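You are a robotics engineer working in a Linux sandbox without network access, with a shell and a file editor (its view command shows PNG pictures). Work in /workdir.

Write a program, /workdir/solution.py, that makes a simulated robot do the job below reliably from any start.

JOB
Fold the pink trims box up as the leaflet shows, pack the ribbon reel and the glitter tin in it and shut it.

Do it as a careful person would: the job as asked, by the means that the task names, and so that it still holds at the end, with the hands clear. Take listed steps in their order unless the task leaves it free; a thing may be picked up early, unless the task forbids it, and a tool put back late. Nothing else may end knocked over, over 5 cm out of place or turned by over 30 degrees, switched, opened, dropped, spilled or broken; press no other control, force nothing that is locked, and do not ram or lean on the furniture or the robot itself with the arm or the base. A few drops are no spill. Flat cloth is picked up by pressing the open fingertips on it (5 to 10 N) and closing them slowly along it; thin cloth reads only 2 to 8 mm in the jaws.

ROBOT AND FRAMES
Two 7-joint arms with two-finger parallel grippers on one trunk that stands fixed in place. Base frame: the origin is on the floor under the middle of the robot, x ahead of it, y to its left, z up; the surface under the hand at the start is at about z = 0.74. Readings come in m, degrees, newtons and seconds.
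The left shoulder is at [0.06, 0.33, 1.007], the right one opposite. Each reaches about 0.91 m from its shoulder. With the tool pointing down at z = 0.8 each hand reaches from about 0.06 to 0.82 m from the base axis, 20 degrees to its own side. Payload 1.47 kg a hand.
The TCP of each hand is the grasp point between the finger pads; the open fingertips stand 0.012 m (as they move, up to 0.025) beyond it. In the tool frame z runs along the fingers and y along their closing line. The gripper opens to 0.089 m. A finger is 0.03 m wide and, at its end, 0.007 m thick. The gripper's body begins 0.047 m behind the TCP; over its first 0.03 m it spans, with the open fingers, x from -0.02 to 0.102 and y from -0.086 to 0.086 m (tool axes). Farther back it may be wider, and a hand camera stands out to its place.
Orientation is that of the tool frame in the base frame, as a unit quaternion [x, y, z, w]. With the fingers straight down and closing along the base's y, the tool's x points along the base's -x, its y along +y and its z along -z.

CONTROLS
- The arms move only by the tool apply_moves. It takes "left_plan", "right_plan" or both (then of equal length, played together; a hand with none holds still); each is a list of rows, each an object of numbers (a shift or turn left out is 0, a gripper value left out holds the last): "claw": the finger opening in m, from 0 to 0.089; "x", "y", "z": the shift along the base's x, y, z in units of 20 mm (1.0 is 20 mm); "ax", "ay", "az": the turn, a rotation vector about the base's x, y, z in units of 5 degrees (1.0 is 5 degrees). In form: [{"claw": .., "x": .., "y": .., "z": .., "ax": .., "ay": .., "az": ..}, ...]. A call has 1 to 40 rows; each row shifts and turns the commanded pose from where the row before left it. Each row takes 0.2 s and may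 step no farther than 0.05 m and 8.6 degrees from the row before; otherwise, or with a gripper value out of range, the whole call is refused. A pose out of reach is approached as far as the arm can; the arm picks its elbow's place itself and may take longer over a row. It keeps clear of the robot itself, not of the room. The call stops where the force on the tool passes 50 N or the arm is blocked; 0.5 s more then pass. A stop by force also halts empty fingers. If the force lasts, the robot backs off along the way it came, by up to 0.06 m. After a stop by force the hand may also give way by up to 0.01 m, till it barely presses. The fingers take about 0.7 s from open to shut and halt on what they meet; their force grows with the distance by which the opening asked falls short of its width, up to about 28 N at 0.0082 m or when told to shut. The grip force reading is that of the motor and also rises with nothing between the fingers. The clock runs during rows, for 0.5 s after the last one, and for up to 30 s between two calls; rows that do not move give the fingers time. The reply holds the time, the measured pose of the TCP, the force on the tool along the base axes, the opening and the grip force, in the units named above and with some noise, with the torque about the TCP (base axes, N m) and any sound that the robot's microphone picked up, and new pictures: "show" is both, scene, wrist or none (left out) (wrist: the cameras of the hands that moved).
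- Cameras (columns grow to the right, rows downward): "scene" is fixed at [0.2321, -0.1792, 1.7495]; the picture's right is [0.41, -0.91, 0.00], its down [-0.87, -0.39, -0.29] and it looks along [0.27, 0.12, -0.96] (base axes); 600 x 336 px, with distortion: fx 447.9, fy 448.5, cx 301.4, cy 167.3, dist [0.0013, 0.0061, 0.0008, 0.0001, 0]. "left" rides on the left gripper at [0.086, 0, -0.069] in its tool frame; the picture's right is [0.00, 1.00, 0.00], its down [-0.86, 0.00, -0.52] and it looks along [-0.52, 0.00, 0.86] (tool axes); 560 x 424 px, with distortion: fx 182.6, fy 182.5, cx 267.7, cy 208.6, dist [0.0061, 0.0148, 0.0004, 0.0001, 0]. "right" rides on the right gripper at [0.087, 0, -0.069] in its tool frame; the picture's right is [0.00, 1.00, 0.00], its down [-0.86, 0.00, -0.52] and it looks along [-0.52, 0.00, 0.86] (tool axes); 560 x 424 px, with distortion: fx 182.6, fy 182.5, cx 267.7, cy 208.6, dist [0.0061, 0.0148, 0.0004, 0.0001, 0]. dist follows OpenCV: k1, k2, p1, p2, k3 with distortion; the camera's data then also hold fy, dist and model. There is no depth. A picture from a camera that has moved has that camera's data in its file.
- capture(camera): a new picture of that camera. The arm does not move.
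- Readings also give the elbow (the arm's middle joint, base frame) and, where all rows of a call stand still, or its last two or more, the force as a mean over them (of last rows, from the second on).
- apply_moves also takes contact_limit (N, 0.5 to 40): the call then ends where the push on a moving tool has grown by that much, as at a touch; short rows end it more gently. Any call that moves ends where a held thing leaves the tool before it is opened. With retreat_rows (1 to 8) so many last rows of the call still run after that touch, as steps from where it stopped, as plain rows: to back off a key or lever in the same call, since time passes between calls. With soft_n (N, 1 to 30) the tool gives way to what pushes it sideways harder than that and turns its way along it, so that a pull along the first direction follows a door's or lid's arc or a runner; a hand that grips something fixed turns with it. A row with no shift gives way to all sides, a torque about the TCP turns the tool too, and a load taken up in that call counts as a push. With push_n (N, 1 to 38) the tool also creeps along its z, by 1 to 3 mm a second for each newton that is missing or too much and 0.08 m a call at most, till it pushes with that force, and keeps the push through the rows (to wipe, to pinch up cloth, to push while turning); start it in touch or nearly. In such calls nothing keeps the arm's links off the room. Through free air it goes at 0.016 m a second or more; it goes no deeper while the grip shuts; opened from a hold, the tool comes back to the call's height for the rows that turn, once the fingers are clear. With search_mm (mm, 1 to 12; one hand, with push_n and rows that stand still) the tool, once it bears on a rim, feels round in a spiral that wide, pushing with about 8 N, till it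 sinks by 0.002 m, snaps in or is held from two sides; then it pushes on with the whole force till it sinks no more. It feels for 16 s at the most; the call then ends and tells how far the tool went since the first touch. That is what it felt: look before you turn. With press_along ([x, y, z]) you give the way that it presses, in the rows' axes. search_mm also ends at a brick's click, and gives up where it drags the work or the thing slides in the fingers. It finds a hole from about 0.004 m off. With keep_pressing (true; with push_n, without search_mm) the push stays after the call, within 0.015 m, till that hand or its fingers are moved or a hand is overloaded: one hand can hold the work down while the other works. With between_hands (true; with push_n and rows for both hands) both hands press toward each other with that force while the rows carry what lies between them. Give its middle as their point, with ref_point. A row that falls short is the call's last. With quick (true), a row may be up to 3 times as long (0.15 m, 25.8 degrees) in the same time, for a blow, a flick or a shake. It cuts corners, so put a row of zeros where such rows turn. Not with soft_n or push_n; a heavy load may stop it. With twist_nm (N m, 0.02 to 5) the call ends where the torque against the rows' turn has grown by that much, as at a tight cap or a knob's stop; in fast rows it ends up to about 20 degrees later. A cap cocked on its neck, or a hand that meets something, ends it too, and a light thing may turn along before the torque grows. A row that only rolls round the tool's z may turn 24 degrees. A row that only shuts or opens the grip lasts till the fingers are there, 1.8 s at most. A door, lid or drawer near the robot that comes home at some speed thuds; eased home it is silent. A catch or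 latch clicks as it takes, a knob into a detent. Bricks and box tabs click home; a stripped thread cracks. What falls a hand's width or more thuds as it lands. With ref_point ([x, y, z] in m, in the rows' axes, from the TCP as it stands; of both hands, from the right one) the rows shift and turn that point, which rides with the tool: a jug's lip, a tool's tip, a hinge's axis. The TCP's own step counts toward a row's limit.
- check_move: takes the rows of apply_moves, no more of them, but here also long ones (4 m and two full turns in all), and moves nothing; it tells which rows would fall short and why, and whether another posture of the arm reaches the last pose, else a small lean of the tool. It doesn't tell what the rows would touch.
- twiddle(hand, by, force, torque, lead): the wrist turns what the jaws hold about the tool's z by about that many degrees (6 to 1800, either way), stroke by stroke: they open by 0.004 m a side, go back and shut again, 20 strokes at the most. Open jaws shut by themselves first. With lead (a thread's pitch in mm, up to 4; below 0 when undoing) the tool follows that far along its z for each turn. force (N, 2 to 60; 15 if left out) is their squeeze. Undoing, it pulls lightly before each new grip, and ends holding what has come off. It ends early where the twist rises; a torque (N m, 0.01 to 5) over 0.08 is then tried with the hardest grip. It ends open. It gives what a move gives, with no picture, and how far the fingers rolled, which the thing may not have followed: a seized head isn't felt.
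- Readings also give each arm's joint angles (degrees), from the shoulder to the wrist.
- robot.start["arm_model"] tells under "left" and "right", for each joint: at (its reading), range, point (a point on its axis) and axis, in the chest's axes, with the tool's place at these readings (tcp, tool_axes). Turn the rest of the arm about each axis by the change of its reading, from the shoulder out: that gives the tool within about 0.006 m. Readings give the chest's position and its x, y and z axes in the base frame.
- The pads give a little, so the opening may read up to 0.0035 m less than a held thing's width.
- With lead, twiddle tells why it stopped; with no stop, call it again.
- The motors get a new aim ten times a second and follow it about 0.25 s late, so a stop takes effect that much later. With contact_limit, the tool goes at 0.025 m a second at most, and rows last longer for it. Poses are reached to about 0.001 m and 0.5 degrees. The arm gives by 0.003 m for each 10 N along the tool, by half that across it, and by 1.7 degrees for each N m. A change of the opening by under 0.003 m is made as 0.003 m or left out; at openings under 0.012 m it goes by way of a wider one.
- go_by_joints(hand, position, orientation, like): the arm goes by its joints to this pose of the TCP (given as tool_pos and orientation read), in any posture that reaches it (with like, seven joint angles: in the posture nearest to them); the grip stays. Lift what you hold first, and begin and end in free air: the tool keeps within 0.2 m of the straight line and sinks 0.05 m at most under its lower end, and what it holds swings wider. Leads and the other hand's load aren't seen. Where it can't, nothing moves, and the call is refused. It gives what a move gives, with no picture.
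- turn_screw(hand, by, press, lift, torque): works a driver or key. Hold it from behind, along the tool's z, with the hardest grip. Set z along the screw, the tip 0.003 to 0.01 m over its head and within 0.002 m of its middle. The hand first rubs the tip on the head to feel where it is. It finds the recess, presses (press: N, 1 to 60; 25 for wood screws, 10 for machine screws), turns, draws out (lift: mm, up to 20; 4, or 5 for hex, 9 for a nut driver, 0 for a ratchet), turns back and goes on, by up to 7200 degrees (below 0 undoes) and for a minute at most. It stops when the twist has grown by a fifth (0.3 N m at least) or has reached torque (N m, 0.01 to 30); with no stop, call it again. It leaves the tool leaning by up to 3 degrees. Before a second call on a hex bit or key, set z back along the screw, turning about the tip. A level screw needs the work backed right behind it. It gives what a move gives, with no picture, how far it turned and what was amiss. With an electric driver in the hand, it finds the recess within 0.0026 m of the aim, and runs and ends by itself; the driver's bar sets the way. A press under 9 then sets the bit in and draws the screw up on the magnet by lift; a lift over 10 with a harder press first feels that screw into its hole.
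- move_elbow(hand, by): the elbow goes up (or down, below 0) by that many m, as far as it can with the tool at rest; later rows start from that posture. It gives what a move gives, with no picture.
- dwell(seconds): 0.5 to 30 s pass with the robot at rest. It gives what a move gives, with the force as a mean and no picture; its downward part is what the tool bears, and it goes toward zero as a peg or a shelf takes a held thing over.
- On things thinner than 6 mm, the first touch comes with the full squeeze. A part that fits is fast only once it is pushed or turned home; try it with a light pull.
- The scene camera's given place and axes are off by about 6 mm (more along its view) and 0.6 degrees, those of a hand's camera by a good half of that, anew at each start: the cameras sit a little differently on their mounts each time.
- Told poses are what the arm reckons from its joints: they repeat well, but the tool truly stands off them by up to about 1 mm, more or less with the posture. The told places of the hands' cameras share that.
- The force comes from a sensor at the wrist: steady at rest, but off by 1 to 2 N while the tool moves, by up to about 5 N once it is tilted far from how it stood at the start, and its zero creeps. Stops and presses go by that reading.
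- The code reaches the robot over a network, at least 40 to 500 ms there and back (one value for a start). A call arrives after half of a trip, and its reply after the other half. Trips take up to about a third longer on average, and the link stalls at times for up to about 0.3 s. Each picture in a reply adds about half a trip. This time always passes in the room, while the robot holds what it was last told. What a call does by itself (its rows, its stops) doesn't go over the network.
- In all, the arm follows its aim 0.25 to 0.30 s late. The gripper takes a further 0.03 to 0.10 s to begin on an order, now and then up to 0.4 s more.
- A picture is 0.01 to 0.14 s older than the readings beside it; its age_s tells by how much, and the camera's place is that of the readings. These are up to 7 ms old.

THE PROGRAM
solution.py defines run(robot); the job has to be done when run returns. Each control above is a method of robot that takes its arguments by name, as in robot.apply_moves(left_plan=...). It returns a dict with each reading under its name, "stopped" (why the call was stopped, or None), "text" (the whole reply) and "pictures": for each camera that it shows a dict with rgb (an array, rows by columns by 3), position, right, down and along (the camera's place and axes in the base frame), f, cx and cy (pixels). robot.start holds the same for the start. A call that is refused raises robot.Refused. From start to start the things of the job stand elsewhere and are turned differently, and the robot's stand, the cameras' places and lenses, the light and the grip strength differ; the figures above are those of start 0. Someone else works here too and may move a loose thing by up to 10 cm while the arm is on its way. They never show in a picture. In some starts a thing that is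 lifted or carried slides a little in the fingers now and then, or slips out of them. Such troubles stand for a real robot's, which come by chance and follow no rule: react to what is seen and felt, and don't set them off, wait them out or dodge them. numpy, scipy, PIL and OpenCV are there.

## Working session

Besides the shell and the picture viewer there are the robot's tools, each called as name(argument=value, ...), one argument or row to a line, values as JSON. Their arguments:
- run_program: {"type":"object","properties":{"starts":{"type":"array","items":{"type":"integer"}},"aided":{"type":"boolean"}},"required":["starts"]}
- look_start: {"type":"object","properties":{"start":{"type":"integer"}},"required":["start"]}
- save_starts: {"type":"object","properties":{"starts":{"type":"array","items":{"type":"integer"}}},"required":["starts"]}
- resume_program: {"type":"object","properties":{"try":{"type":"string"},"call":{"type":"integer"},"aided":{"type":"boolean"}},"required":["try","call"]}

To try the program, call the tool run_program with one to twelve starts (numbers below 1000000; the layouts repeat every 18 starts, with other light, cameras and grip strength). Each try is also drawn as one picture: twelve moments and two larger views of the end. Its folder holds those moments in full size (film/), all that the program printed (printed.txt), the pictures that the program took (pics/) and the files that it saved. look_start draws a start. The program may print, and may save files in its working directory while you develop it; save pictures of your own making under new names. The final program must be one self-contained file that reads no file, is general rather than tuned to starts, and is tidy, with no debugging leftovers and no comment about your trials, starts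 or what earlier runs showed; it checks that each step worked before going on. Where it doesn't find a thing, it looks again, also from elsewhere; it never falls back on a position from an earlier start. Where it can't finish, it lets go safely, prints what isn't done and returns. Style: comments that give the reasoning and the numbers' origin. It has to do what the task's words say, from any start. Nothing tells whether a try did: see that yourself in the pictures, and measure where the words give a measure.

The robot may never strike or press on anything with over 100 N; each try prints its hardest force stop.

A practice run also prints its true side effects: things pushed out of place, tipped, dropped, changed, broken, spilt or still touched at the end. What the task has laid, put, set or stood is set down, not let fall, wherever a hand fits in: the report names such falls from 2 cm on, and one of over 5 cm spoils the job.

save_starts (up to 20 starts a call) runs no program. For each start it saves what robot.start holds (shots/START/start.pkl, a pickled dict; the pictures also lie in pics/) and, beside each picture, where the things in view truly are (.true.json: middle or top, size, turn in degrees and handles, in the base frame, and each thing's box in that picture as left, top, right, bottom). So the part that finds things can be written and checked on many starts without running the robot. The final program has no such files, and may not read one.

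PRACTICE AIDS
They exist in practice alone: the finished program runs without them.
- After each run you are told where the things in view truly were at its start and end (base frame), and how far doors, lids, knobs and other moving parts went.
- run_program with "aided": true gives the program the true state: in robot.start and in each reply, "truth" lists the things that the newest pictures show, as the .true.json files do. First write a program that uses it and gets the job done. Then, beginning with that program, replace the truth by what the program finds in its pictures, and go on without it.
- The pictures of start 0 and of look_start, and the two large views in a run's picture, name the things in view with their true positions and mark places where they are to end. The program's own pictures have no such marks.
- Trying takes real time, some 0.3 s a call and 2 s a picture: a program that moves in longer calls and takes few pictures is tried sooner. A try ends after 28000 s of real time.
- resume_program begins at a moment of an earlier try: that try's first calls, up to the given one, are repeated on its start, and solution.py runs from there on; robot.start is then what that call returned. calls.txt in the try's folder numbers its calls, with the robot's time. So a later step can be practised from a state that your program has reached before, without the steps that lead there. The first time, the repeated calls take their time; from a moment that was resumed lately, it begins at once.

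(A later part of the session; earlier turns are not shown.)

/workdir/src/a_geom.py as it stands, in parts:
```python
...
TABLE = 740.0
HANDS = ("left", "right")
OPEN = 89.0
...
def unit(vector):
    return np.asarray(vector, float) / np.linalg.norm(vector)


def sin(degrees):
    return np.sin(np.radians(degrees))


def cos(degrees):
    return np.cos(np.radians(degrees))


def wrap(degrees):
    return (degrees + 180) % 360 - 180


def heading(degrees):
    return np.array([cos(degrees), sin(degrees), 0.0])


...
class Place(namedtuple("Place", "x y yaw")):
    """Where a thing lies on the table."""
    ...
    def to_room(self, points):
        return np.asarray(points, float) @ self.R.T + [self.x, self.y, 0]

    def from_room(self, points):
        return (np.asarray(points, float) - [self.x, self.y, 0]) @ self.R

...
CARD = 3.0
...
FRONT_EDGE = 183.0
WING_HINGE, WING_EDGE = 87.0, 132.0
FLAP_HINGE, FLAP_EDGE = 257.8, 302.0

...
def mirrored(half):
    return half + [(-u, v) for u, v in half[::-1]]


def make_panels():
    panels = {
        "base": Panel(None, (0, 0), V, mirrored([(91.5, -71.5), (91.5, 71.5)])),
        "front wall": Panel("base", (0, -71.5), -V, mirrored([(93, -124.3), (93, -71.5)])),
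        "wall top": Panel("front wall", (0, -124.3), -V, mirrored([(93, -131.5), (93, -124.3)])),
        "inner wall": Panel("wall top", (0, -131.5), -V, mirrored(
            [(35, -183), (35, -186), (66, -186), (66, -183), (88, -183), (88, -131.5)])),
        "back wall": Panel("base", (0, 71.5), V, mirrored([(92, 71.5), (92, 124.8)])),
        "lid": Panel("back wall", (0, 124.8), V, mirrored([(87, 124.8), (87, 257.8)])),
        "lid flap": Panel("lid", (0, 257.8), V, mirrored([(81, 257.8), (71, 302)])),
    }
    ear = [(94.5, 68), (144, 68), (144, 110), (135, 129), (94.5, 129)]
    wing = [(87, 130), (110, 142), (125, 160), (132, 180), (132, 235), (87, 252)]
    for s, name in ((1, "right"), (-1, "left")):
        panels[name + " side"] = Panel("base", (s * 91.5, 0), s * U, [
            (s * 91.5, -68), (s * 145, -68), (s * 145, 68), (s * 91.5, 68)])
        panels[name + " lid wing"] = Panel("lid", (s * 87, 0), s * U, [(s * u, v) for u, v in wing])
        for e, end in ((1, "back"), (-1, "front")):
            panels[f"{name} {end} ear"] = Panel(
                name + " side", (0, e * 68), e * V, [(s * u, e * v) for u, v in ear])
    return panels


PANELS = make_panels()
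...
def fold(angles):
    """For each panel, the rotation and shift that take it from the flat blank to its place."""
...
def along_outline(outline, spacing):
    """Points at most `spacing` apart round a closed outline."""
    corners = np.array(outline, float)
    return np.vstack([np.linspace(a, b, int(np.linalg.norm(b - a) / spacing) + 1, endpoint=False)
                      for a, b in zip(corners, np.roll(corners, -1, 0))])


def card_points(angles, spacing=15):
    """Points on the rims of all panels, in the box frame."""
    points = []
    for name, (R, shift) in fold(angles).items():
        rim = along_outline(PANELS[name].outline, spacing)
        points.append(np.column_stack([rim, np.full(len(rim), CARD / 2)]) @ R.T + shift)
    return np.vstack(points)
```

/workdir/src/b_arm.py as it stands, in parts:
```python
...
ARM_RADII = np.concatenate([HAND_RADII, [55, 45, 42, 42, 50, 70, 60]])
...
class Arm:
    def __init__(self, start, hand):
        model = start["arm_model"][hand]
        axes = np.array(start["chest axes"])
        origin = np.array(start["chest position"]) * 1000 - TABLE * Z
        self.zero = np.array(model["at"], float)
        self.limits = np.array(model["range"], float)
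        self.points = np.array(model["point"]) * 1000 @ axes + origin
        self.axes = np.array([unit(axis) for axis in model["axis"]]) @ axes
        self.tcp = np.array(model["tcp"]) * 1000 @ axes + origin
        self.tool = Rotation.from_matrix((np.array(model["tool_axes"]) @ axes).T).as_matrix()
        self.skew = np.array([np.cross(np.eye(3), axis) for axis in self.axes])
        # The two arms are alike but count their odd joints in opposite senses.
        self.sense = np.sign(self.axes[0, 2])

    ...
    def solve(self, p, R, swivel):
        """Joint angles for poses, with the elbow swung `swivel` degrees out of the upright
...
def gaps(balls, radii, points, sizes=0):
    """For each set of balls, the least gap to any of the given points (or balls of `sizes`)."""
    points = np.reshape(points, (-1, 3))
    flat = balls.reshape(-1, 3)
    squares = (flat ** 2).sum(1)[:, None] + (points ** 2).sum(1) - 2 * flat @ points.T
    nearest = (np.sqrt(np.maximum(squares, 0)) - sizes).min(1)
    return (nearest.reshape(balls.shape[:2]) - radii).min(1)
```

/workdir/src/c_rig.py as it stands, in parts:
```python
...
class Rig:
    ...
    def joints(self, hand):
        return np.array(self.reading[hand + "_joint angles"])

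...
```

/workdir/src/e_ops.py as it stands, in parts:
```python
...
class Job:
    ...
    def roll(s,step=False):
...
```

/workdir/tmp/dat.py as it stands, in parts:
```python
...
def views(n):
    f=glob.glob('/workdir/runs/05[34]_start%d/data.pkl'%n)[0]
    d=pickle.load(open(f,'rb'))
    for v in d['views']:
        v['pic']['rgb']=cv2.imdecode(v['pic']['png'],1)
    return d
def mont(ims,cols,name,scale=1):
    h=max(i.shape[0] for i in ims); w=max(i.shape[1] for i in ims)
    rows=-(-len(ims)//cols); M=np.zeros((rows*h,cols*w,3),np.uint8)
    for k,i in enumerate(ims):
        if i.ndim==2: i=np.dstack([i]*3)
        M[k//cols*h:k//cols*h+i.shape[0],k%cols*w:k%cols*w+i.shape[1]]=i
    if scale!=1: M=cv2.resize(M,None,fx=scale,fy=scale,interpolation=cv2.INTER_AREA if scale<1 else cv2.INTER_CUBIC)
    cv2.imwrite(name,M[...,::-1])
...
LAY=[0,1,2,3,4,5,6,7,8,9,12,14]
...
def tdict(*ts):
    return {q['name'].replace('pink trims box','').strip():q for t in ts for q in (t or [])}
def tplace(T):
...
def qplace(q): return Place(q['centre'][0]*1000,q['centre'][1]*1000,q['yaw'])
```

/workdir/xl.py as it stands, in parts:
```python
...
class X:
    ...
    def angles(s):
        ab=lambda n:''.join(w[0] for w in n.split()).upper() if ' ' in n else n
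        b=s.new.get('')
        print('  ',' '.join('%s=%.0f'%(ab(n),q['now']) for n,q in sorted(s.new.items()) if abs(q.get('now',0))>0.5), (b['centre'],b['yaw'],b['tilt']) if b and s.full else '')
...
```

```bash
cd /workdir && cat > src/b_sight.py <<'E'
from b_arm import *

# ---------------------------------------------------------------------------------------
# Pictures. Colours are taken as logarithms relative to the grey table, which rids them of
# the camera's cast and of shadows: "red" is log(R/G), "blue" is log(B/G), "light" is log G.

PINK_RED = 0.29  # the card's red


def ramp(values, zero, one):
    return np.clip((values - zero) / (one - zero), 0, 1)


class Camera:
    """What stays the same in all pictures of a camera: its lens, its colour cast, and how it
    sits on its mount (a shift in mm and a turn in degrees, both in its own axes)."""

    def __init__(self, name, picture):
        self.mount = np.zeros(6)
        self.doubt = np.repeat([7.0, 0.6] if name == "scene" else [3.5, 0.35], 3)
        self.focal = np.array([picture["f"], picture.get("fy", picture["f"])])
        self.centre = np.array([picture["cx"], picture["cy"]])
        self.size = np.array(picture["rgb"].shape[1::-1])
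        lens = np.array([[self.focal[0], 0, self.centre[0]], [0, self.focal[1], self.centre[1]], [0, 0, 1]])
        self.maps = cv2.initUndistortRectifyMap(lens, np.array(picture.get("dist", np.zeros(5)), float),
                                                None, lens, tuple(self.size.tolist()), cv2.CV_32FC1)
        self.grey = None


class View:
    def __init__(self, camera, picture, balls):
        self.camera = camera
        self.told = (np.array(picture["position"]) * 1000 - TABLE * Z,
                     Rotation.from_matrix(np.column_stack(
                         [picture[axis] for axis in ("right", "down", "along")])).as_matrix())
        rgb = cv2.remap(np.asarray(picture["rgb"], np.float32), *camera.maps, cv2.INTER_LINEAR,
                        borderMode=cv2.BORDER_REPLICATE)
        logs = np.log(cv2.GaussianBlur(rgb, (0, 0), 0.7) + 4)
        colour = np.dstack([logs[..., 0] - logs[..., 1], logs[..., 2] - logs[..., 1], logs[..., 1]])

        # On every fourth pixel: is the robot in the way, and is the working area behind it?
        pixels = np.dstack(np.meshgrid(*(np.arange(1.5, size, 4) for size in camera.size)))
        eye, rays = self.eye(), self.rays(pixels)
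        apart = np.linalg.norm(balls[:, :3] - eye, axis=1)
        balls, apart = (values[apart > balls[:, 3] + 25] for values in (balls, apart))
        free = (rays @ (balls[:, :3] - eye).T < np.sqrt(apart ** 2 - (balls[:, 3] + 5) ** 2)).all(-1)
        self.free = cv2.resize(free.astype(np.uint8), tuple(camera.size.tolist()),
                               interpolation=cv2.INTER_NEAREST) > 0
        self.free[[0, -1]] = self.free[:, [0, -1]] = False
        spots = eye - rays * (eye[2] / np.minimum(rays[..., 2:], -1e-3))
        ahead = free & (np.abs(spots[..., :2] - [520, -100]) < [250, 480]).all(-1)
        samples = colour[2::4, 2::4][ahead]
        if camera.grey is None:
            camera.grey = commonest_grey(samples)
        self.red, self.blue, self.light = (colour - camera.grey).transpose(2, 0, 1)
        lit = ramp(self.light, -2.0, -1.5)  # the colour of black things is only noise
        self.pink = (lit * ramp(self.red - 0.8 * np.abs(self.blue - 0.02), 0, PINK_RED - 0.02)).astype(np.float32)

    def eye(self):
        return self.told[0] + self.told[1] @ self.camera.mount[:3]

    def axes(self):
        return self.told[1] @ Rotation.from_rotvec(self.camera.mount[3:], degrees=True).as_matrix()

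    def project(self, points):
        """Pixels of points; those behind the camera land far outside the picture."""
        local = (points - self.eye()) @ self.axes()
        pixels = local[..., :2] / np.maximum(local[..., 2:], 1) * self.camera.focal + self.camera.centre
        return np.where(local[..., 2:] > 10, pixels, -1e4)

    def rays(self, pixels):
        flat = (pixels - self.camera.centre) / self.camera.focal
        rays = np.concatenate([flat, np.ones_like(flat[..., :1])], -1) @ self.axes().T
        return rays / np.linalg.norm(rays, axis=-1, keepdims=True)

    def read(self, image, pixels):
        """The image at the nearest pixels; the border stands for all that lies outside."""
        at = np.clip(pixels + 0.5, 0, self.camera.size - 1).astype(int)
        return image[at[..., 1], at[..., 0]]


def commonest_grey(colours):
    """The table's colour: the commonest one, with a handicap on red so that the card never wins."""
    colours = colours[colours[:, 2] > np.log(50)]
    counts, *edges = np.histogram2d(colours[:, 0], colours[:, 1], 80, [(-0.4, 0.4)] * 2)
    counts = cv2.GaussianBlur(counts, (0, 0), 1.5) * np.exp(-edges[0][1:, None] / 0.15)
    peak = [edge[i] + 0.005 for edge, i in zip(edges, np.unravel_index(counts.argmax(), counts.shape))]
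    return np.median(colours[(np.abs(colours[:, :2] - peak) < 0.03).all(1)], 0)


# ---------------------------------------------------------------------------------------
# Finding things: a thing is where points on it have its colour and points round it do not.

def hunt(views, colour, inside, outside, xs, ys, yaws):
    """The best place on a grid, refined by halving the steps, and its score (-1 to 1)."""
    points = np.vstack([inside, outside])
    weights = np.concatenate([np.full(len(part), sign * 0.5 / len(part))
                              for part, sign in ((inside, 1), (outside, -1))])
    images = [np.where(view.free, 2 * colour(view) - 1, 0).astype(np.float32) for view in views]

    def scores(places):
        result = []
        for part in np.array_split(places, len(places) // 2000 + 1):
            c, s = cos(part[:, 2:]), sin(part[:, 2:])
            spots = np.dstack([part[:, :1] + c * points[:, 0] - s * points[:, 1],
                               part[:, 1:2] + s * points[:, 0] + c * points[:, 1],
                               np.tile(points[:, 2], (len(part), 1))])
            total, seen = 0, 0
            for view, image in zip(views, images):
                pixels = view.project(spots)
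                total = total + view.read(image, pixels) @ weights
                seen = seen + view.read(view.free, pixels) @ np.abs(weights)
            # Views that show nothing of a place neither count for it nor against it.
            result.append(total / np.maximum(seen, 0.8))
        return np.concatenate(result)

    places = np.array(list(product(xs, ys, yaws)), float)
    step = np.array([axis[1] - axis[0] if len(axis) > 1 else 0 for axis in (xs, ys, yaws)], float)
    around = np.array(list(product((0, -1, 1), repeat=3)))
    for _ in range(5):
        step /= 2
        best = places[np.argsort(-scores(places))[:24]]
        places = np.unique((best[:, None] + around * step).reshape(-1, 3), axis=0)
    final = scores(places)
    return Place(*places[final >= final.max() - 0.005].mean(0)), final.max()


def rectangle(half_x, half_y, spacing, z=0.0):
    rim = along_outline([(-half_x, -half_y), (half_x, -half_y), (half_x, half_y), (-half_x, half_y)], spacing)
    return np.column_stack([rim, np.full(len(rim), z)])


def ring(radius, z, count=16):
    return np.array([radius * heading(angle) + z * Z for angle in np.arange(count) * 360 / count])


def panel_chart():
    """The flat blank at one pixel a mm, each panel drawn with its number."""
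    chart = np.zeros((640, 320), np.uint8)
    for number, panel in enumerate(PANELS.values(), 1):
        cv2.fillPoly(chart, [np.round((np.array(panel.outline) + [160, 320]) * 16).astype(np.int32)],
                     number, shift=4)
    return chart


CHART = panel_chart()


def chart_at(points):
    at = np.clip(points[..., :2] + [160.5, 320.5], 0, [319, 639]).astype(int)
    return CHART[at[..., 1], at[..., 0]]


def covered(view, pixels, place, angles):
    """Which of the pixels show card, if the box lies and is folded so."""
    eye, rays = place.from_room(view.eye()), view.rays(pixels) @ place.R
    hit = np.zeros(pixels.shape[:-1], bool)
    groups = {}
    for number, (R, shift) in enumerate(fold(angles).values(), 1):
        groups.setdefault(id(R), (R, shift, []))[2].append(number)
    for R, shift, numbers in groups.values():
        origin, directions = (eye - shift) @ R, rays @ R
        for depth in (0, CARD / 2, CARD):
            way = (depth - origin[2]) / (directions[..., 2] + 1e-9)
            hit |= (way > 0) & np.isin(chart_at(origin + way[..., None] * directions), numbers)
    return hit


def find_box(views, angles):
    """The box's rough place, wherever it may lie."""
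    grid = np.array([(u, v, CARD) for u in range(-132, 133, 24) for v in range(-175, 300, 26)], float)
    frames = [None, *fold(angles).values()]
    inside = np.array([frames[number][0] @ point + frames[number][1]
                       for point, number in zip(grid, chart_at(grid)) if number])
    around = np.array([(u, v, 0) for u in range(-180, 181, 15) for v in range(-215, 340, 15)], float)
    rim = card_points(angles)
    gap = gaps(around[:, None], 0, np.vstack([rim, inside]) * [1, 1, 0], 0)
    outside = around[(gap > 20) & (gap < 35)]
    return hunt(views, lambda view: view.pink, inside[::2], outside[::2],
                np.arange(200, 860, 30), np.arange(-550, 400, 30), np.arange(0, 360, 12))


# ---------------------------------------------------------------------------------------
# Measuring the box: its model's outline is fitted to the edges between pink and not pink.

def rim_points(spacing=7):
    """Points along the panels' rims: panel, place on the flat blank, and way along the rim."""
    numbers, points, ways = [], [], []
    for number, panel in enumerate(PANELS.values()):
        corners = np.column_stack([panel.outline, np.zeros(len(panel.outline))])
        sense = np.sign(np.cross(corners, np.roll(corners, -1, 0))[:, 2].sum())
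        for a, b in zip(corners, np.roll(corners, -1, 0)):
            count = int(np.linalg.norm(b - a) / spacing)
            for part in (np.arange(count) + 0.5) / max(count, 1):
                numbers.append(number)
                points.append(a + (b - a) * part)
                ways.append(sense * unit(b - a))
    return np.array(numbers), np.array(points), np.array(ways)


RIM_PANELS, RIM_POINTS, RIM_WAYS = rim_points()


def folded(points, panels, place, angles):
    """Points of the flat blank, each on the panel with the given index, in the room."""
    R, shift = map(np.array, zip(*fold(angles).values()))
    return place.to_room(np.einsum("nij,...nj->...ni", R[panels], points) + shift[panels])


def outline_edges(view, place, angles, reach):
    """The rim points that should lie on the outline, and how far from each, within `reach`
    pixels along the normal, the outline really is (NaN where there is none)."""
    probes = RIM_POINTS + np.array([0 * RIM_WAYS, CARD * Z + 0 * RIM_WAYS, RIM_WAYS, np.cross(Z, RIM_WAYS)])
    lower, upper, ahead, inward = view.project(folded(probes, RIM_PANELS, place, angles))
    normals = (ahead - lower)[:, ::-1] * [1, -1]
    normals /= np.linalg.norm(normals, axis=1, keepdims=True) + 1e-9
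    normals *= np.where(((inward - lower) * normals).sum(1) > 0, -1, 1)[:, None]
    # Of the card's two faces, the one that lies farther out makes the outline.
    top = ((upper - lower) * normals).sum(1) > 0
    pixels = np.where(top[:, None], upper, lower)

    def across(distances, chosen):
        return pixels[chosen, None] + np.array(distances)[:, None] * normals[chosen, None]

    chosen = np.flatnonzero(view.read(view.free, across([-reach - 2, 0, reach + 2], slice(None))).all(1))
    chosen = chosen[(covered(view, across([-4, -2, 2, 4], chosen), place, angles) == [1, 1, 0, 0]).all(1)]
    misses = np.zeros(0)
    if len(chosen):
        distances = np.arange(-reach - 3, reach + 3.1, 0.5)
        profiles = cv2.remap(view.pink, across(distances, chosen).astype(np.float32), None, cv2.INTER_LINEAR)
        windows = np.lib.stride_tricks.sliding_window_view(profiles, 13, axis=1)
        drops = windows[..., :4].mean(-1) - windows[..., -4:].mean(-1)
        rows, best = np.arange(len(chosen)), (drops + 0.2 * (windows[..., 4] - windows[..., 8])).argmax(1)
        # The area under the profile tells where the step lies, to a fraction of a pixel.
        window, drop = windows[rows, best], drops[rows, best]
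        share = (window[:, 2:-2].mean(1) - window[:, -4:].mean(1)) / np.maximum(drop, 0.1)
        misses = np.where(drop > 0.45, distances[best + 6] + 4.5 * (share - 0.5), np.nan)
    points = RIM_POINTS[chosen] + np.outer(top[chosen], CARD * Z)
    return points, RIM_PANELS[chosen], normals[chosen], misses


def fit_box(views, place, angles, cameras=(), reaches=(9, 6, 4, 3, 3)):
    """Refine the box's place, the angles of its raised panels and the mounts of `cameras`.
    Also tells what share of the expected outline was found."""
    names = [name for name, angle in angles.items() if angle]
    start = np.concatenate([place, [angles[name] for name in names], *[0 * c.mount for c in cameras]])
    doubt = np.concatenate([[20, 20, 8], np.full(len(names), 5.0), *[c.doubt for c in cameras]])
    values = np.concatenate([start[:3 + len(names)], *[camera.mount for camera in cameras]])

    def unpack(values):
        for camera, mount in zip(cameras, values[3 + len(names):].reshape(-1, 6)):
            camera.mount = mount
        return Place(*values[:3]), dict(zip(names, values[3:]))

    for reach in reaches:
        edges = [outline_edges(view, *unpack(values), reach) for view in views]
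        misses = np.concatenate([edge[3] for edge in edges])

        def positions(values):
            state = unpack(values)
            return np.concatenate([(view.project(folded(points, panels, *state)) * normals).sum(1)
                                   for view, (points, panels, normals, _) in zip(views, edges)])

        found, now = np.isfinite(misses), positions(values)
        slopes = np.column_stack([(positions(values + 0.01 * nudge) - now)[found] / 0.01
                                  for nudge in np.eye(len(values))])
        step = np.zeros(len(values))
        for _ in range(6):
            # Neighbouring edge points err alike, so each counts as good to 1.5 pixels only.
            weights = 1 / 1.5 ** 2 / (1 + ((misses[found] - slopes @ step) / (0.25 * reach)) ** 2)
            step = np.linalg.solve(slopes.T * weights @ slopes + np.diag(doubt ** -2),
                                   slopes.T * weights @ misses[found] + (start - values) / doubt ** 2)
        values = values + step
    FITLOG(locals())
    return *unpack(values), (np.abs(misses[found] - slopes @ step) < 1.5).sum() / max(len(misses), 40)

#DEV
LAST={}
def FITLOG(l): LAST.update(l)
E
cat >> tmp/dat.py <<'E'
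from b_sight import *
np.set_printoptions(precision=1,suppress=True,linewidth=200)
def allballs(arms,joints,widths=None):
    return np.vstack([np.column_stack([arms[h].balls(np.array(joints[h]),OPEN if widths is None else widths[h])[0],ARM_RADII]) for h in HANDS])
def mkviews(n):
    d=views(n); arms={h:Arm(d['start'],h) for h in HANDS}; cams={}; VS=[]
    for v in d['views']:
        c=cams.setdefault(v['cam'],None) or Camera(v['cam'],v['pic']); cams[v['cam']]=c
        w=View(c,v['pic'],allballs(arms,v['joints'])); w.name=v['cam']; w.rgb=v['pic']['rgb']; VS.append(w)
    return VS,cams,tdict(*[v['truth'] for v in d['views']])
def show(ch,w,lo=0,hi=1):
    im=np.dstack([(ramp(ch,lo,hi)*255).astype(np.uint8)]*3); im[~w.free]=im[~w.free]//2+np.uint8([0,0,100]); return im
E
cd tmp && cat > v1.py <<'E'
from dat import *
import time
ims=[]
for n in LAY:
    t=time.time(); VS,cams,T=mkviews(n); B=tplace(T); t1=time.time()
    p,sc=find_box(VS[:1],{}); t2=time.time()
    p1,_,s1=fit_box(VS[:1],p,{})
    p2,_,s2=fit_box(VS,p1,{},list(cams.values()),(14,9,6,4,3,3)); t3=time.time()
    e=lambda p:np.array([p.x-B.x,p.y-B.y,wrap(p.yaw-B.yaw)])
    print(n,'%.2f'%sc,e(p),e(p1),'%.2f'%s1,e(p2).round(2),'%.2f'%s2,'rms %.2f mean %.2f'%(np.nanstd(LAST['misses']),np.nanmean(LAST['misses'])),'t %.1f %.1f %.1f'%(t1-t,t2-t1,t3-t2),[c.mount for c in cams.values()])
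    if n in(1,9): ims+=[show(w.pink,w) for w in VS[:6]]
mont(ims,3,'m.png',0.8)
E
python v1.py
```

```text
0 0.99 [1.2 5.2 0.1] [ 1.8  5.3 -0. ] 0.99 [ 0.4 -0.6  0.2] 0.98 rms 0.54 mean -0.06 t 0.1 0.3 0.1 [array([ 2.1,  4. ,  5.5, -0. ,  0.2, -0.2]), array([-0.8,  1. , -7.5,  0.3,  0. , -0.5]), array([ 1.3, -0.5,  1.6,  0.2, -0.5,  0.2])]
1 0.99 [ 2.4 -5.   0.3] [ 3.6 -4.2  0.2] 1.00 [ 0.2 -0.2  0.1] 0.97 rms 0.55 mean -0.02 t 0.1 0.3 0.1 [array([-1. ,  2.9, -1.4, -0. , -0.2,  0.1]), array([-2.4,  2.4, -0.4, -0.2, -0.3,  0.2]), array([-1.8,  1.1, -3.8,  0.2,  0.1, -0.2])]
2 0.99 [-0.5  0.7 -0.2] [-0.6  2.1 -0.6] 0.99 [-0.2  0.2 -0. ] 0.96 rms 0.63 mean -0.06 t 0.1 0.3 0.2 [array([ 1.8,  1.9, -0.7,  0.1, -0. , -0.5]), array([ 0.5,  2.2, -1.2, -0.2, -0.3, -0.4]), array([ 1.9,  1.5, -5.3,  0. , -0.1,  0.4])]
3 0.99 [16.   9.3  0.2] [15.9 10.7 -0.1] 0.98 [ 0.7 -0.3  0.2] 0.94 rms 0.67 mean -0.06 t 0.1 0.3 0.2 [array([ 2.6,  6.7,  4.5, -0.7, -0.1, -0.2]), array([ 0.1,  2.1, -2.9,  0.1,  0.2, -0.1]), array([ 2.5,  0.7, -0.8, -0.5,  0. ,  0.3])]
4 0.98 [-3.3  9.9  0.1] [-3.1 11.8 -0.1] 1.00 [ 0.3 -0.5 -0.2] 0.98 rms 0.51 mean -0.05 t 0.1 0.3 0.2 [array([ 2.1,  3. , -1.8, -0.2,  0.5,  0. ]), array([ 1.3, -4.5, -1.5, -0.1,  0.3,  0.1]), array([-0.3, -0.3,  0.2, -0.3,  0.2,  0.3])]
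5 1.00 [11.2  5.8  0. ] [ 8.7  4.  -0.1] 0.80 [ 0.4 -0.1  0.1] 0.96 rms 0.60 mean -0.07 t 0.1 0.3 0.2 [array([ 1.6,  2.7, 15.9, -0.3,  0.3, -0.2]), array([ 3.1, -0.2,  6.2, -0.2,  0. ,  0.2]), array([ 0.7, -2.5,  2.7, -0.1,  0.1, -0.2])]
6 0.99 [19.2 26.8 -0.3] [18.2 28.1 -0.5] 1.00 [ 0.4  0.7 -0.1] 0.94 rms 0.68 mean -0.05 t 0.1 0.3 0.2 [array([ 1.7,  6.8,  1.8, -1. ,  0.2, -0.3]), array([ 4.5,  1. , -3.2, -0.1,  0.3,  0.2]), array([ 1.8,  1.9,  0.4, -0.3,  0.1,  0.1])]
7 0.99 [-10.8   7.3   0.1] [-10.3   8.3  -0.1] 1.00 [-0.8 -1.4  0. ] 0.96 rms 0.52 mean -0.04 t 0.1 0.2 0.1 [array([ 4. , -2.5,  3.7,  0.5, -0. , -0.1]), array([-0.1, -2.5,  1.7,  0.2,  0. ,  0.1]), array([ 3.3, -0.3, -1. ,  0.1, -0. , -0. ])]
8 0.97 [-6.1  9.7  0.1] [-6.5 10.7 -0.2] 1.00 [-0.5 -0.8 -0. ] 0.97 rms 0.61 mean -0.04 t 0.1 0.3 0.2 [array([ 0.5, -2.8, -4.7,  0.4, -0. , -0.1]), array([ 2.1,  0.2,  2.8,  0.4, -0.1, -0.2]), array([ 1.3, -0.7,  3.4, -0.2,  0. ,  0.1])]
9 0.97 [-13.8   6.3   0.2] [-13.5   8.8  -0. ] 1.00 [-0.5 -0.4  0. ] 0.98 rms 0.49 mean -0.06 t 0.1 0.3 0.2 [array([ 0.5, -2.7, -5.5,  0.6,  0.1, -0. ]), array([-0.5,  1.7, -0.8, -0.2,  0. ,  0.2]), array([-0.4,  0.3, -6.2, -0.2,  0.1,  0. ])]
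12 0.75 [  -3.9  -90.5 -149.4] [  -4.8  -70.6 -154.4] 0.17 [   2.3  -78.8 -166.9] 0.15 rms 2.29 mean 0.12 t 0.1 0.3 0.2 [array([-1. , -5.2,  3.2,  0.3, -0.2, -0.3]), array([ 2. , -2.6,  1. ,  0. ,  0.1,  0. ]), array([-0.7, -0.3, -1.5,  0. , -0.1, -0. ])]
14 0.99 [ 2.8 14.2  0.4] [ 2.4 15.4  0.3] 0.99 [-0.9 -0.1  0.1] 0.95 rms 0.60 mean -0.02 t 0.1 0.3 0.1 [array([ 5.2,  3.9,  4. , -0.4,  0.3,  0.1]), array([-2.8, -1.4, 11.3, -0.2, -0. ,  0.3]), array([-2.1, -0.4, -3.7,  0.1, -0.2, -0.3])]
```

View /workdir/tmp/m.png

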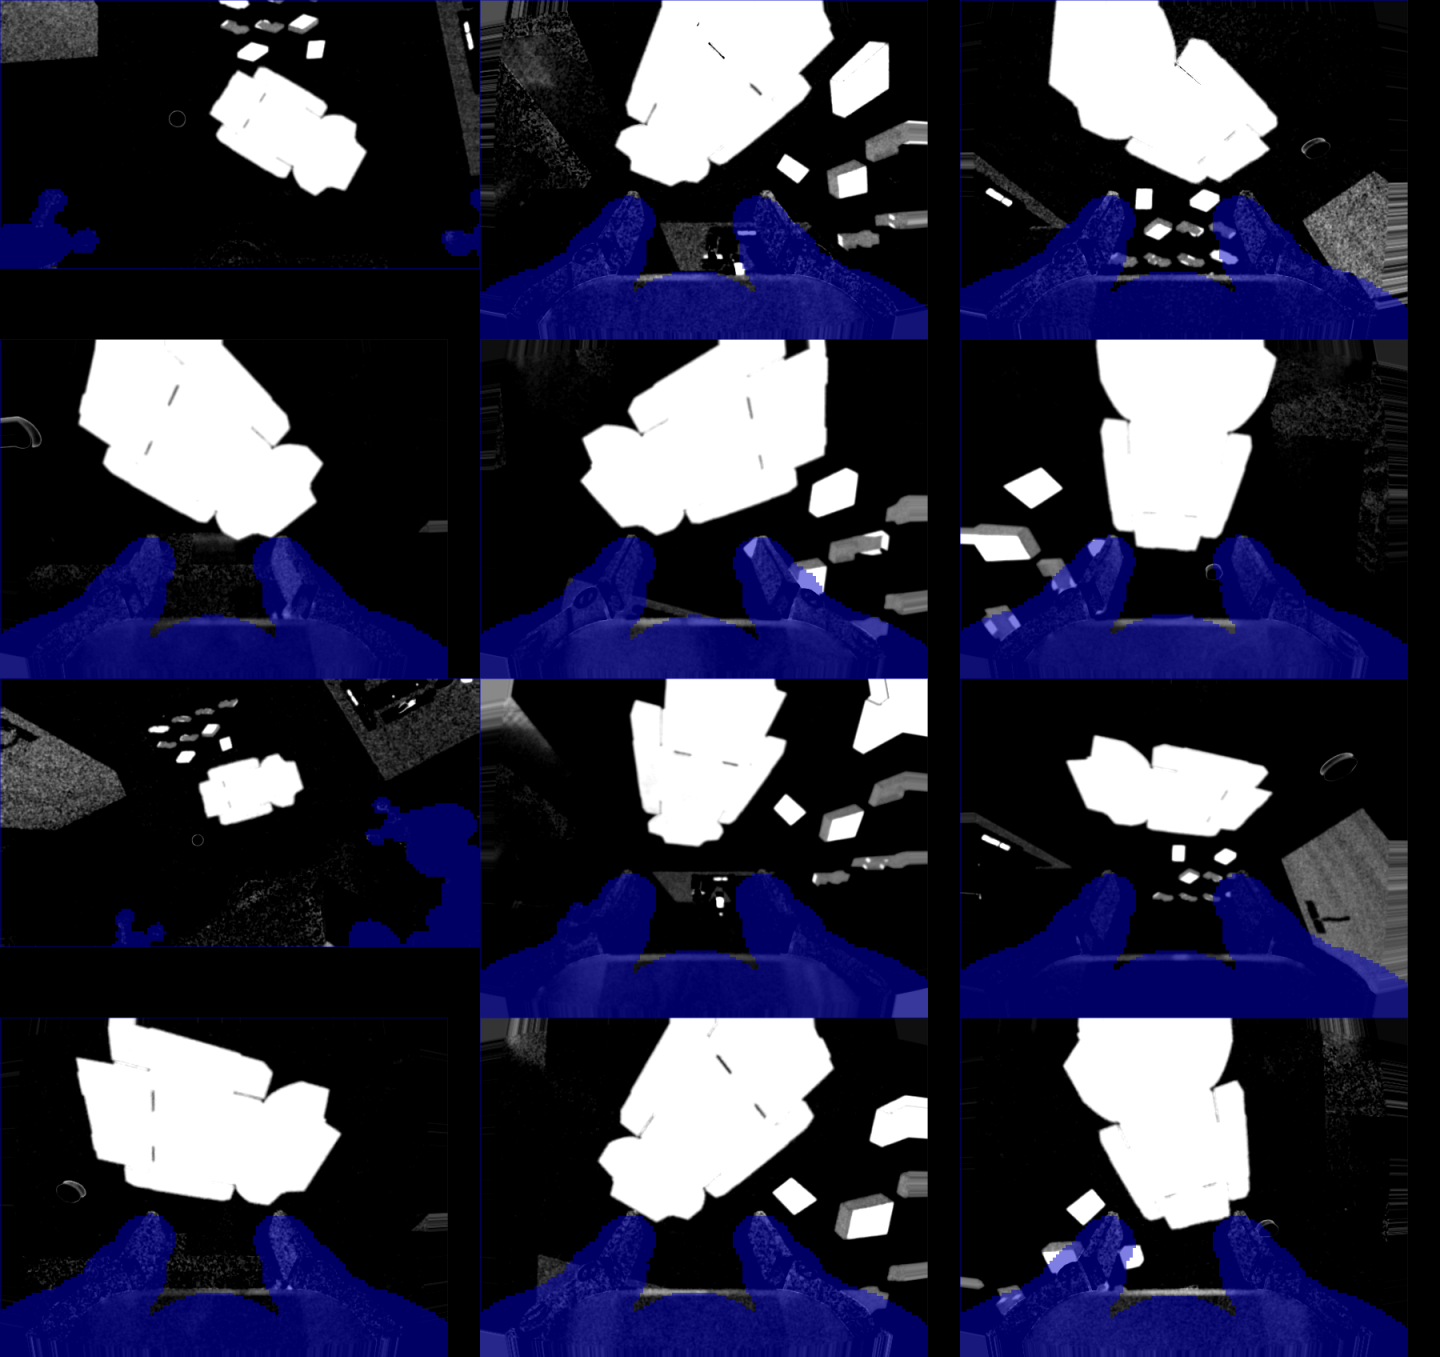

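```bash
cd /workdir/tmp && cat > v2.py <<'E'
from dat import *
acc={}
for n in LAY:
    VS,cams,T=mkviews(n); B=tplace(T)
    if n==12: i12=[VS[0].rgb,show(VS[0].pink,VS[0])]
    p2,_,s2=fit_box(VS,B,{},list(cams.values()),(14,9,6,4,3,3))
    for w in VS[1:]:
        pts,pan,nor,mis=outline_edges(w,p2,{},3)
        for p,k,no,m in zip(pts,pan,nor,mis):
            if not np.isfinite(m): continue
            i=np.argmin(np.abs(RIM_POINTS[:,:2]-p[:2]).sum(1)+1e3*(RIM_PANELS!=k)); out=-np.cross(Z,RIM_WAYS[i])
            g=(w.project(p2.to_room(p+out))-w.project(p2.to_room(p)))@no
            if g>0.35: acc.setdefault(i,[[],[]])[int(p[2]>0)].append(m/g)
S=2.2; im=np.full((int(520*S),int(340*S),3),255,np.uint8)
P=lambda p:(int((p[0]+170)*S),int((320-p[1])*S))
for pn in PANELS.values(): cv2.polylines(im,[np.array([P(p) for p in pn.outline])],True,(180,180,180))
for i,(lo,up) in acc.items():
    out=-np.cross(Z,RIM_WAYS[i])
    for v,c in ((lo,(0,0,255)),(up,(255,0,0))):
        if len(v)>2: cv2.circle(im,P(RIM_POINTS[i]+out*np.median(v)*5),2,c,-1)
print('lower',np.median(sum([a[0] for a in acc.values()],[])),'upper',np.median(sum([a[1] for a in acc.values()],[])))
M=np.zeros((im.shape[0],im.shape[1]+600,3),np.uint8); M[:,:im.shape[1]]=im; M[:336,im.shape[1]:]=i12[0]; M[340:676,im.shape[1]:]=i12[1]
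cv2.imwrite('m.png',M[...,::-1])
E
python v2.py
```

```text
lower -0.10743231457330214 upper -0.02096069938003455
```

View /workdir/tmp/m.png

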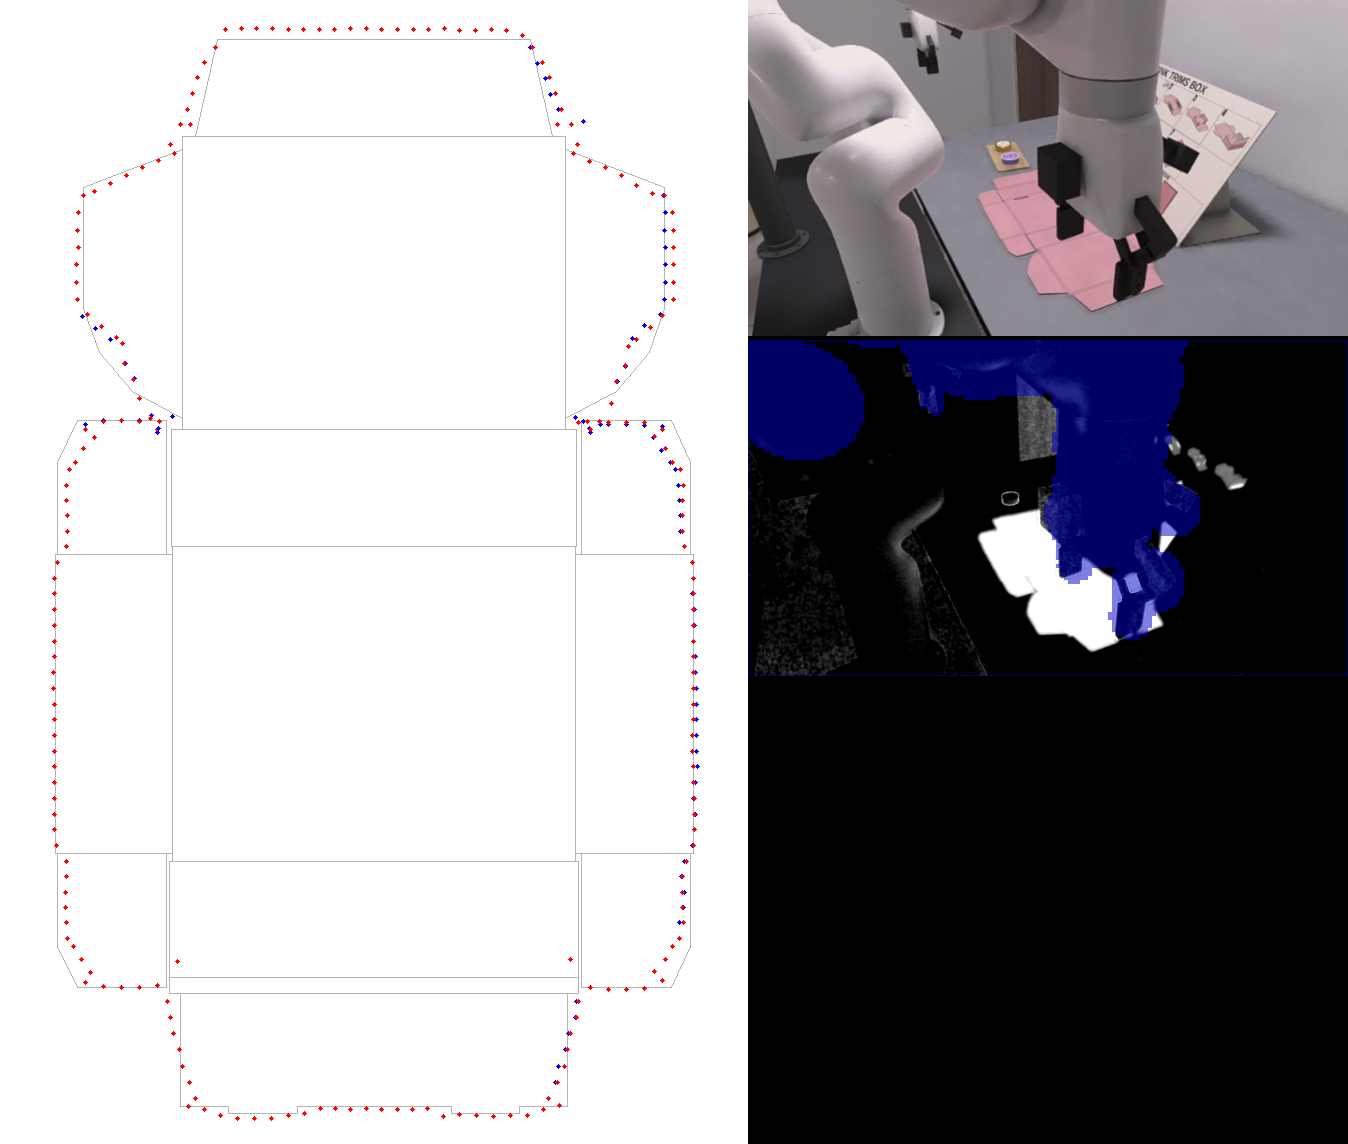

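```bash
cd /workdir && python - <<'E'
import re
s=open('src/a_geom.py').read()
s=s.replace("WING_HINGE, WING_EDGE = 87.0, 132.0","WING_HINGE, WING_EDGE = 87.0, 132.6").replace("FLAP_HINGE, FLAP_EDGE = 257.8, 302.0","FLAP_HINGE, FLAP_EDGE = 257.8, 303.0")
s=s.replace("[(35, -183), (35, -186), (66, -186), (66, -183), (88, -183), (88, -131.5)]","[(35, -183.3), (35, -186.4), (66, -186.4), (66, -183.3), (86.5, -183.3), (89.4, -131.5)]")
s=s.replace("mirrored([(81, 257.8), (71, 302)])","mirrored([(82.5, 257.8), (71.2, 303)])")
s=s.replace("ear = [(94.5, 68), (144, 68), (144, 110), (135, 129), (94.5, 129)]","ear = [(94.5, 68), (143.3, 68), (143.3, 108.5), (133.5, 129.1), (94.5, 129.1)]")
s=s.replace("wing = [(87, 130), (110, 142), (125, 160), (132, 180), (132, 235), (87, 252)]","wing = [(87, 130), (109.5, 143), (123.5, 161), (132.6, 181), (132.6, 234.5), (87, 252)]")
open('src/a_geom.py','w').write(s)
s=open('src/b_sight.py').read()
s=s.replace("""        self.free[[0, -1]] = self.free[:, [0, -1]] = False
""","""        self.free &= (np.abs(np.dstack(camera.maps) - camera.size / 2 + 0.5) < camera.size / 2 - 2).all(-1)
        self.free[[0, -1]] = self.free[:, [0, -1]] = False
""")
s=s.replace("""# ---------------------------------------------------------------------------------------
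# Measuring the box""",'''LEAFLET_RISE, LEAFLET_HALF = np.array([193.0, 0, 265]), 210.0
BOARD_HALF, BOARD_TOP = (45.0, 90.0), 6.0
Item = namedtuple("Item", "width height colour")
ITEMS = {
    "ribbon reel": Item(52.0, 18.0, lambda view: ramp(view.blue, 0.06, 0.2)),
    "glitter tin": Item(48.0, 17.0, lambda view: np.maximum(ramp(view.blue, -0.28, -0.42),
                                                            ramp(view.light, 0.25, 0.4))),
}


def find_leaflet(views):
    """The middle of the leaflet's foot; its x points away from the robot. The paper is lighter
    and yellower than the table. Pink, which is both on it and before it, counts for neither."""
    def paper(view):
        return 0.5 * view.pink + (1 - view.pink) * ramp(view.light - 2.5 * view.blue, 0.15, 0.45)

    def border(margin):
        edge = LEAFLET_HALF + margin
        foot = [(-margin, y, 0) if margin > 0 else -margin * unit(LEAFLET_RISE) + y * V
                for y in np.linspace(-edge, edge, 14)]
        return np.array(foot + [t * LEAFLET_RISE + y * V for t in np.linspace(0.1, 0.6, 6) for y in (-edge, edge)])

    return hunt(views, paper, np.vstack([border(-8), border(-25)]), np.vstack([border(8), border(25)]),
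                np.arange(480, 1000, 18), np.arange(-520, 400, 24), np.arange(-28, 29, 7))


def find_board(views):
    """The wooden board on which the reel and the tin lie."""
    x, y = BOARD_HALF
    return hunt(views, lambda view: ramp(np.abs(view.blue), 0.06, 0.18),
                np.vstack([rectangle(x - m, y - m, 30, BOARD_TOP) for m in (5, 16)]),
                np.vstack([rectangle(x + m, y + m, 40) for m in (7, 18)]),
                np.arange(200, 860, 16), np.arange(-600, 560, 16), np.arange(0, 180, 18))


def find_item(views, item, floor, near=(520, -20), span=(340, 580)):
    """The middle of the reel or the tin, if it lies at the height `floor`."""
    radius, top = item.width / 2, floor + item.height
    inside = np.vstack([ring(radius - 3, top), ring(radius - 9, top, 8), ring(8, top, 4)])
    outside = np.vstack([ring(radius + 7, top - 4), ring(radius + 14, top - 4)])
    return hunt(views, item.colour, inside, outside,
                *(np.arange(middle - half, middle + half, 8) for middle, half in zip(near, span)), [0])


# ---------------------------------------------------------------------------------------
# Measuring the box''')
open('src/b_sight.py','w').write(s)
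E
cd tmp && cat > v3.py <<'E'
from dat import *
import time
ims=[]; L={}
for n in LAY:
    VS,cams,T=mkviews(n); B=tplace(T)
    p,sc=find_box(VS[:2]+VS[-3:-2],{})
    p2,_,s2=fit_box(VS,p,{},list(cams.values()),(14,9,6,4,3,3))
    e=lambda p,B,m=360:np.array([p.x-B.x,p.y-B.y,(p.yaw-B.yaw+m/2)%m-m/2])
    t=time.time(); lf,ls=find_leaflet(VS); bd,bs=find_board(VS); t=time.time()-t
    o='%d %.2f %s rms %.2f leaf %s %.2f'%(n,sc,e(p2,B),np.nanstd(LAST['misses']),np.array(lf),ls); L[n]=lf
    if 'trims box leaflet' in T:
        q=qplace(T['trims box leaflet']); q=q._replace(yaw=q.yaw+90); q=Place(*q.to_room([-96.5,0,0])[:2],q.yaw); o+=' e%s'%e(lf,q)
    o+=' board %s %.2f'%(e(bd,qplace(T['ribbon board']),180),bs)
    for nm,it in ITEMS.items():
        ip,isc=find_item(VS,it,6); o+=' %s %.2f'%(e(ip,qplace(T[nm]))[:2],isc)
    print(o,'t%.1f'%t)
    if n in (3,8,12):
        for w in VS[:1]+VS[-2:]:
            im=w.rgb.copy()
            cv2.polylines(im,[w.project(lf.to_room([[0,-210,0],[0,210,0],[96,210,132],[96,-210,132]])).astype(np.int32)],True,(0,0,255))
            ims.append(im)
mont(ims,3,'m.png',0.8)
E
python v3.py
```

```text
0 0.98 [ 0.3 -0.5  0.2] rms 0.34 leaf [ 716.3 -172.1   -2.8] 0.75 e[ 5.7  3.5 -0.8] board [ 0.8 -0.1  0.3] 0.95 [-0.4 -1.2] 0.72 [-0.3 -9.3] 0.68 t1.0
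1 0.97 [ 0.2 -0.1  0.1] rms 0.40 leaf [ 789.9 -209.9   -2.6] 0.80 board [-1.2 -1.   0.9] 0.95 [ 0.9 -0.8] 0.71 [ -1.1 -10.9] 0.71 t1.1
2 0.97 [-0.1  0.4 -0.1] rms 0.41 leaf [ 721.  -266.9   10.9] 0.85 board [-1.8  1.   1.6] 0.92 [-0.4  1. ] 0.72 [-223.5  350.2] 0.66 t1.3
3 0.96 [0.5 0.1 0.2] rms 0.49 leaf [782.3 -47.7  15.1] 0.84 board [ 1.1  0.8 -1.2] 0.91 [-0.9 -0.3] 0.67 [-166.5  300.9] 0.73 t1.3
4 0.97 [ 0.3 -0.3 -0.2] rms 0.31 leaf [ 811.1 -187.3   -9.8] 0.76 e[ 1.4  3.6 -0.8] board [1.2 0.6 0.1] 0.95 [0.4 1.8] 0.71 [ 0.4 -5.8] 0.66 t1.1
5 0.99 [ 0.2 -0.5  0.1] rms 0.38 leaf [733.7 -71.   -2.8] 0.84 board [-1.2  1.1  0.4] 0.99 [ 1.1 -0.2] 0.70 [-2.4 -7.1] 0.73 t1.1
6 0.89 [ 0.3  0.9 -0.1] rms 0.52 leaf [ 834.3 -151.6   15.3] 0.86 board [-0.2  2.7  0.6] 0.92 [-0.7 -0.8] 0.68 [-6.2 -5.5] 0.75 t1.1
7 0.97 [-0.9 -1.2  0. ] rms 0.30 leaf [ 697.5 -105.6    7.5] 0.78 e[ 1.8 -0.5 -1.5] board [-0.5 -0.5 -1.7] 0.91 [-1.6 -1.6] 0.73 [-0.3 -8.4] 0.61 t1.0
8 0.98 [-0.5 -0.7 -0.1] rms 0.40 leaf [ 628.9 -149.4  -11.9] 0.83 board [ 1.2 -3.2 -0.4] 0.98 [ 1.9 -6.4] 0.65 [-3.  -0.2] 0.87 t1.2
9 0.96 [-0.6 -0.3  0. ] rms 0.29 leaf [ 881.1 -132.    -8. ] 0.72 e[ 1.8  4.2 -1. ] board [-0.8  0.1  0.4] 0.90 [-1.1 -0.5] 0.69 [-1.  -6.2] 0.63 t1.0
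12 0.99 [ 1.  -1.3 -0.1] rms 0.45 leaf [ 618.  -184.   -14.3] 0.88 board [  0.9  -4.8 -89.2] 0.95 [-0.8 -6. ] 0.71 [ -1.5 -22.5] 0.68 t1.1
14 0.96 [-1.1  0.2  0.2] rms 0.43 leaf [772.3 -81.7   8.5] 0.75 board [-4.2  3.   1.7] 0.96 [-4. -1.] 0.75 [-7.8 -7.1] 0.63 t1.0
```

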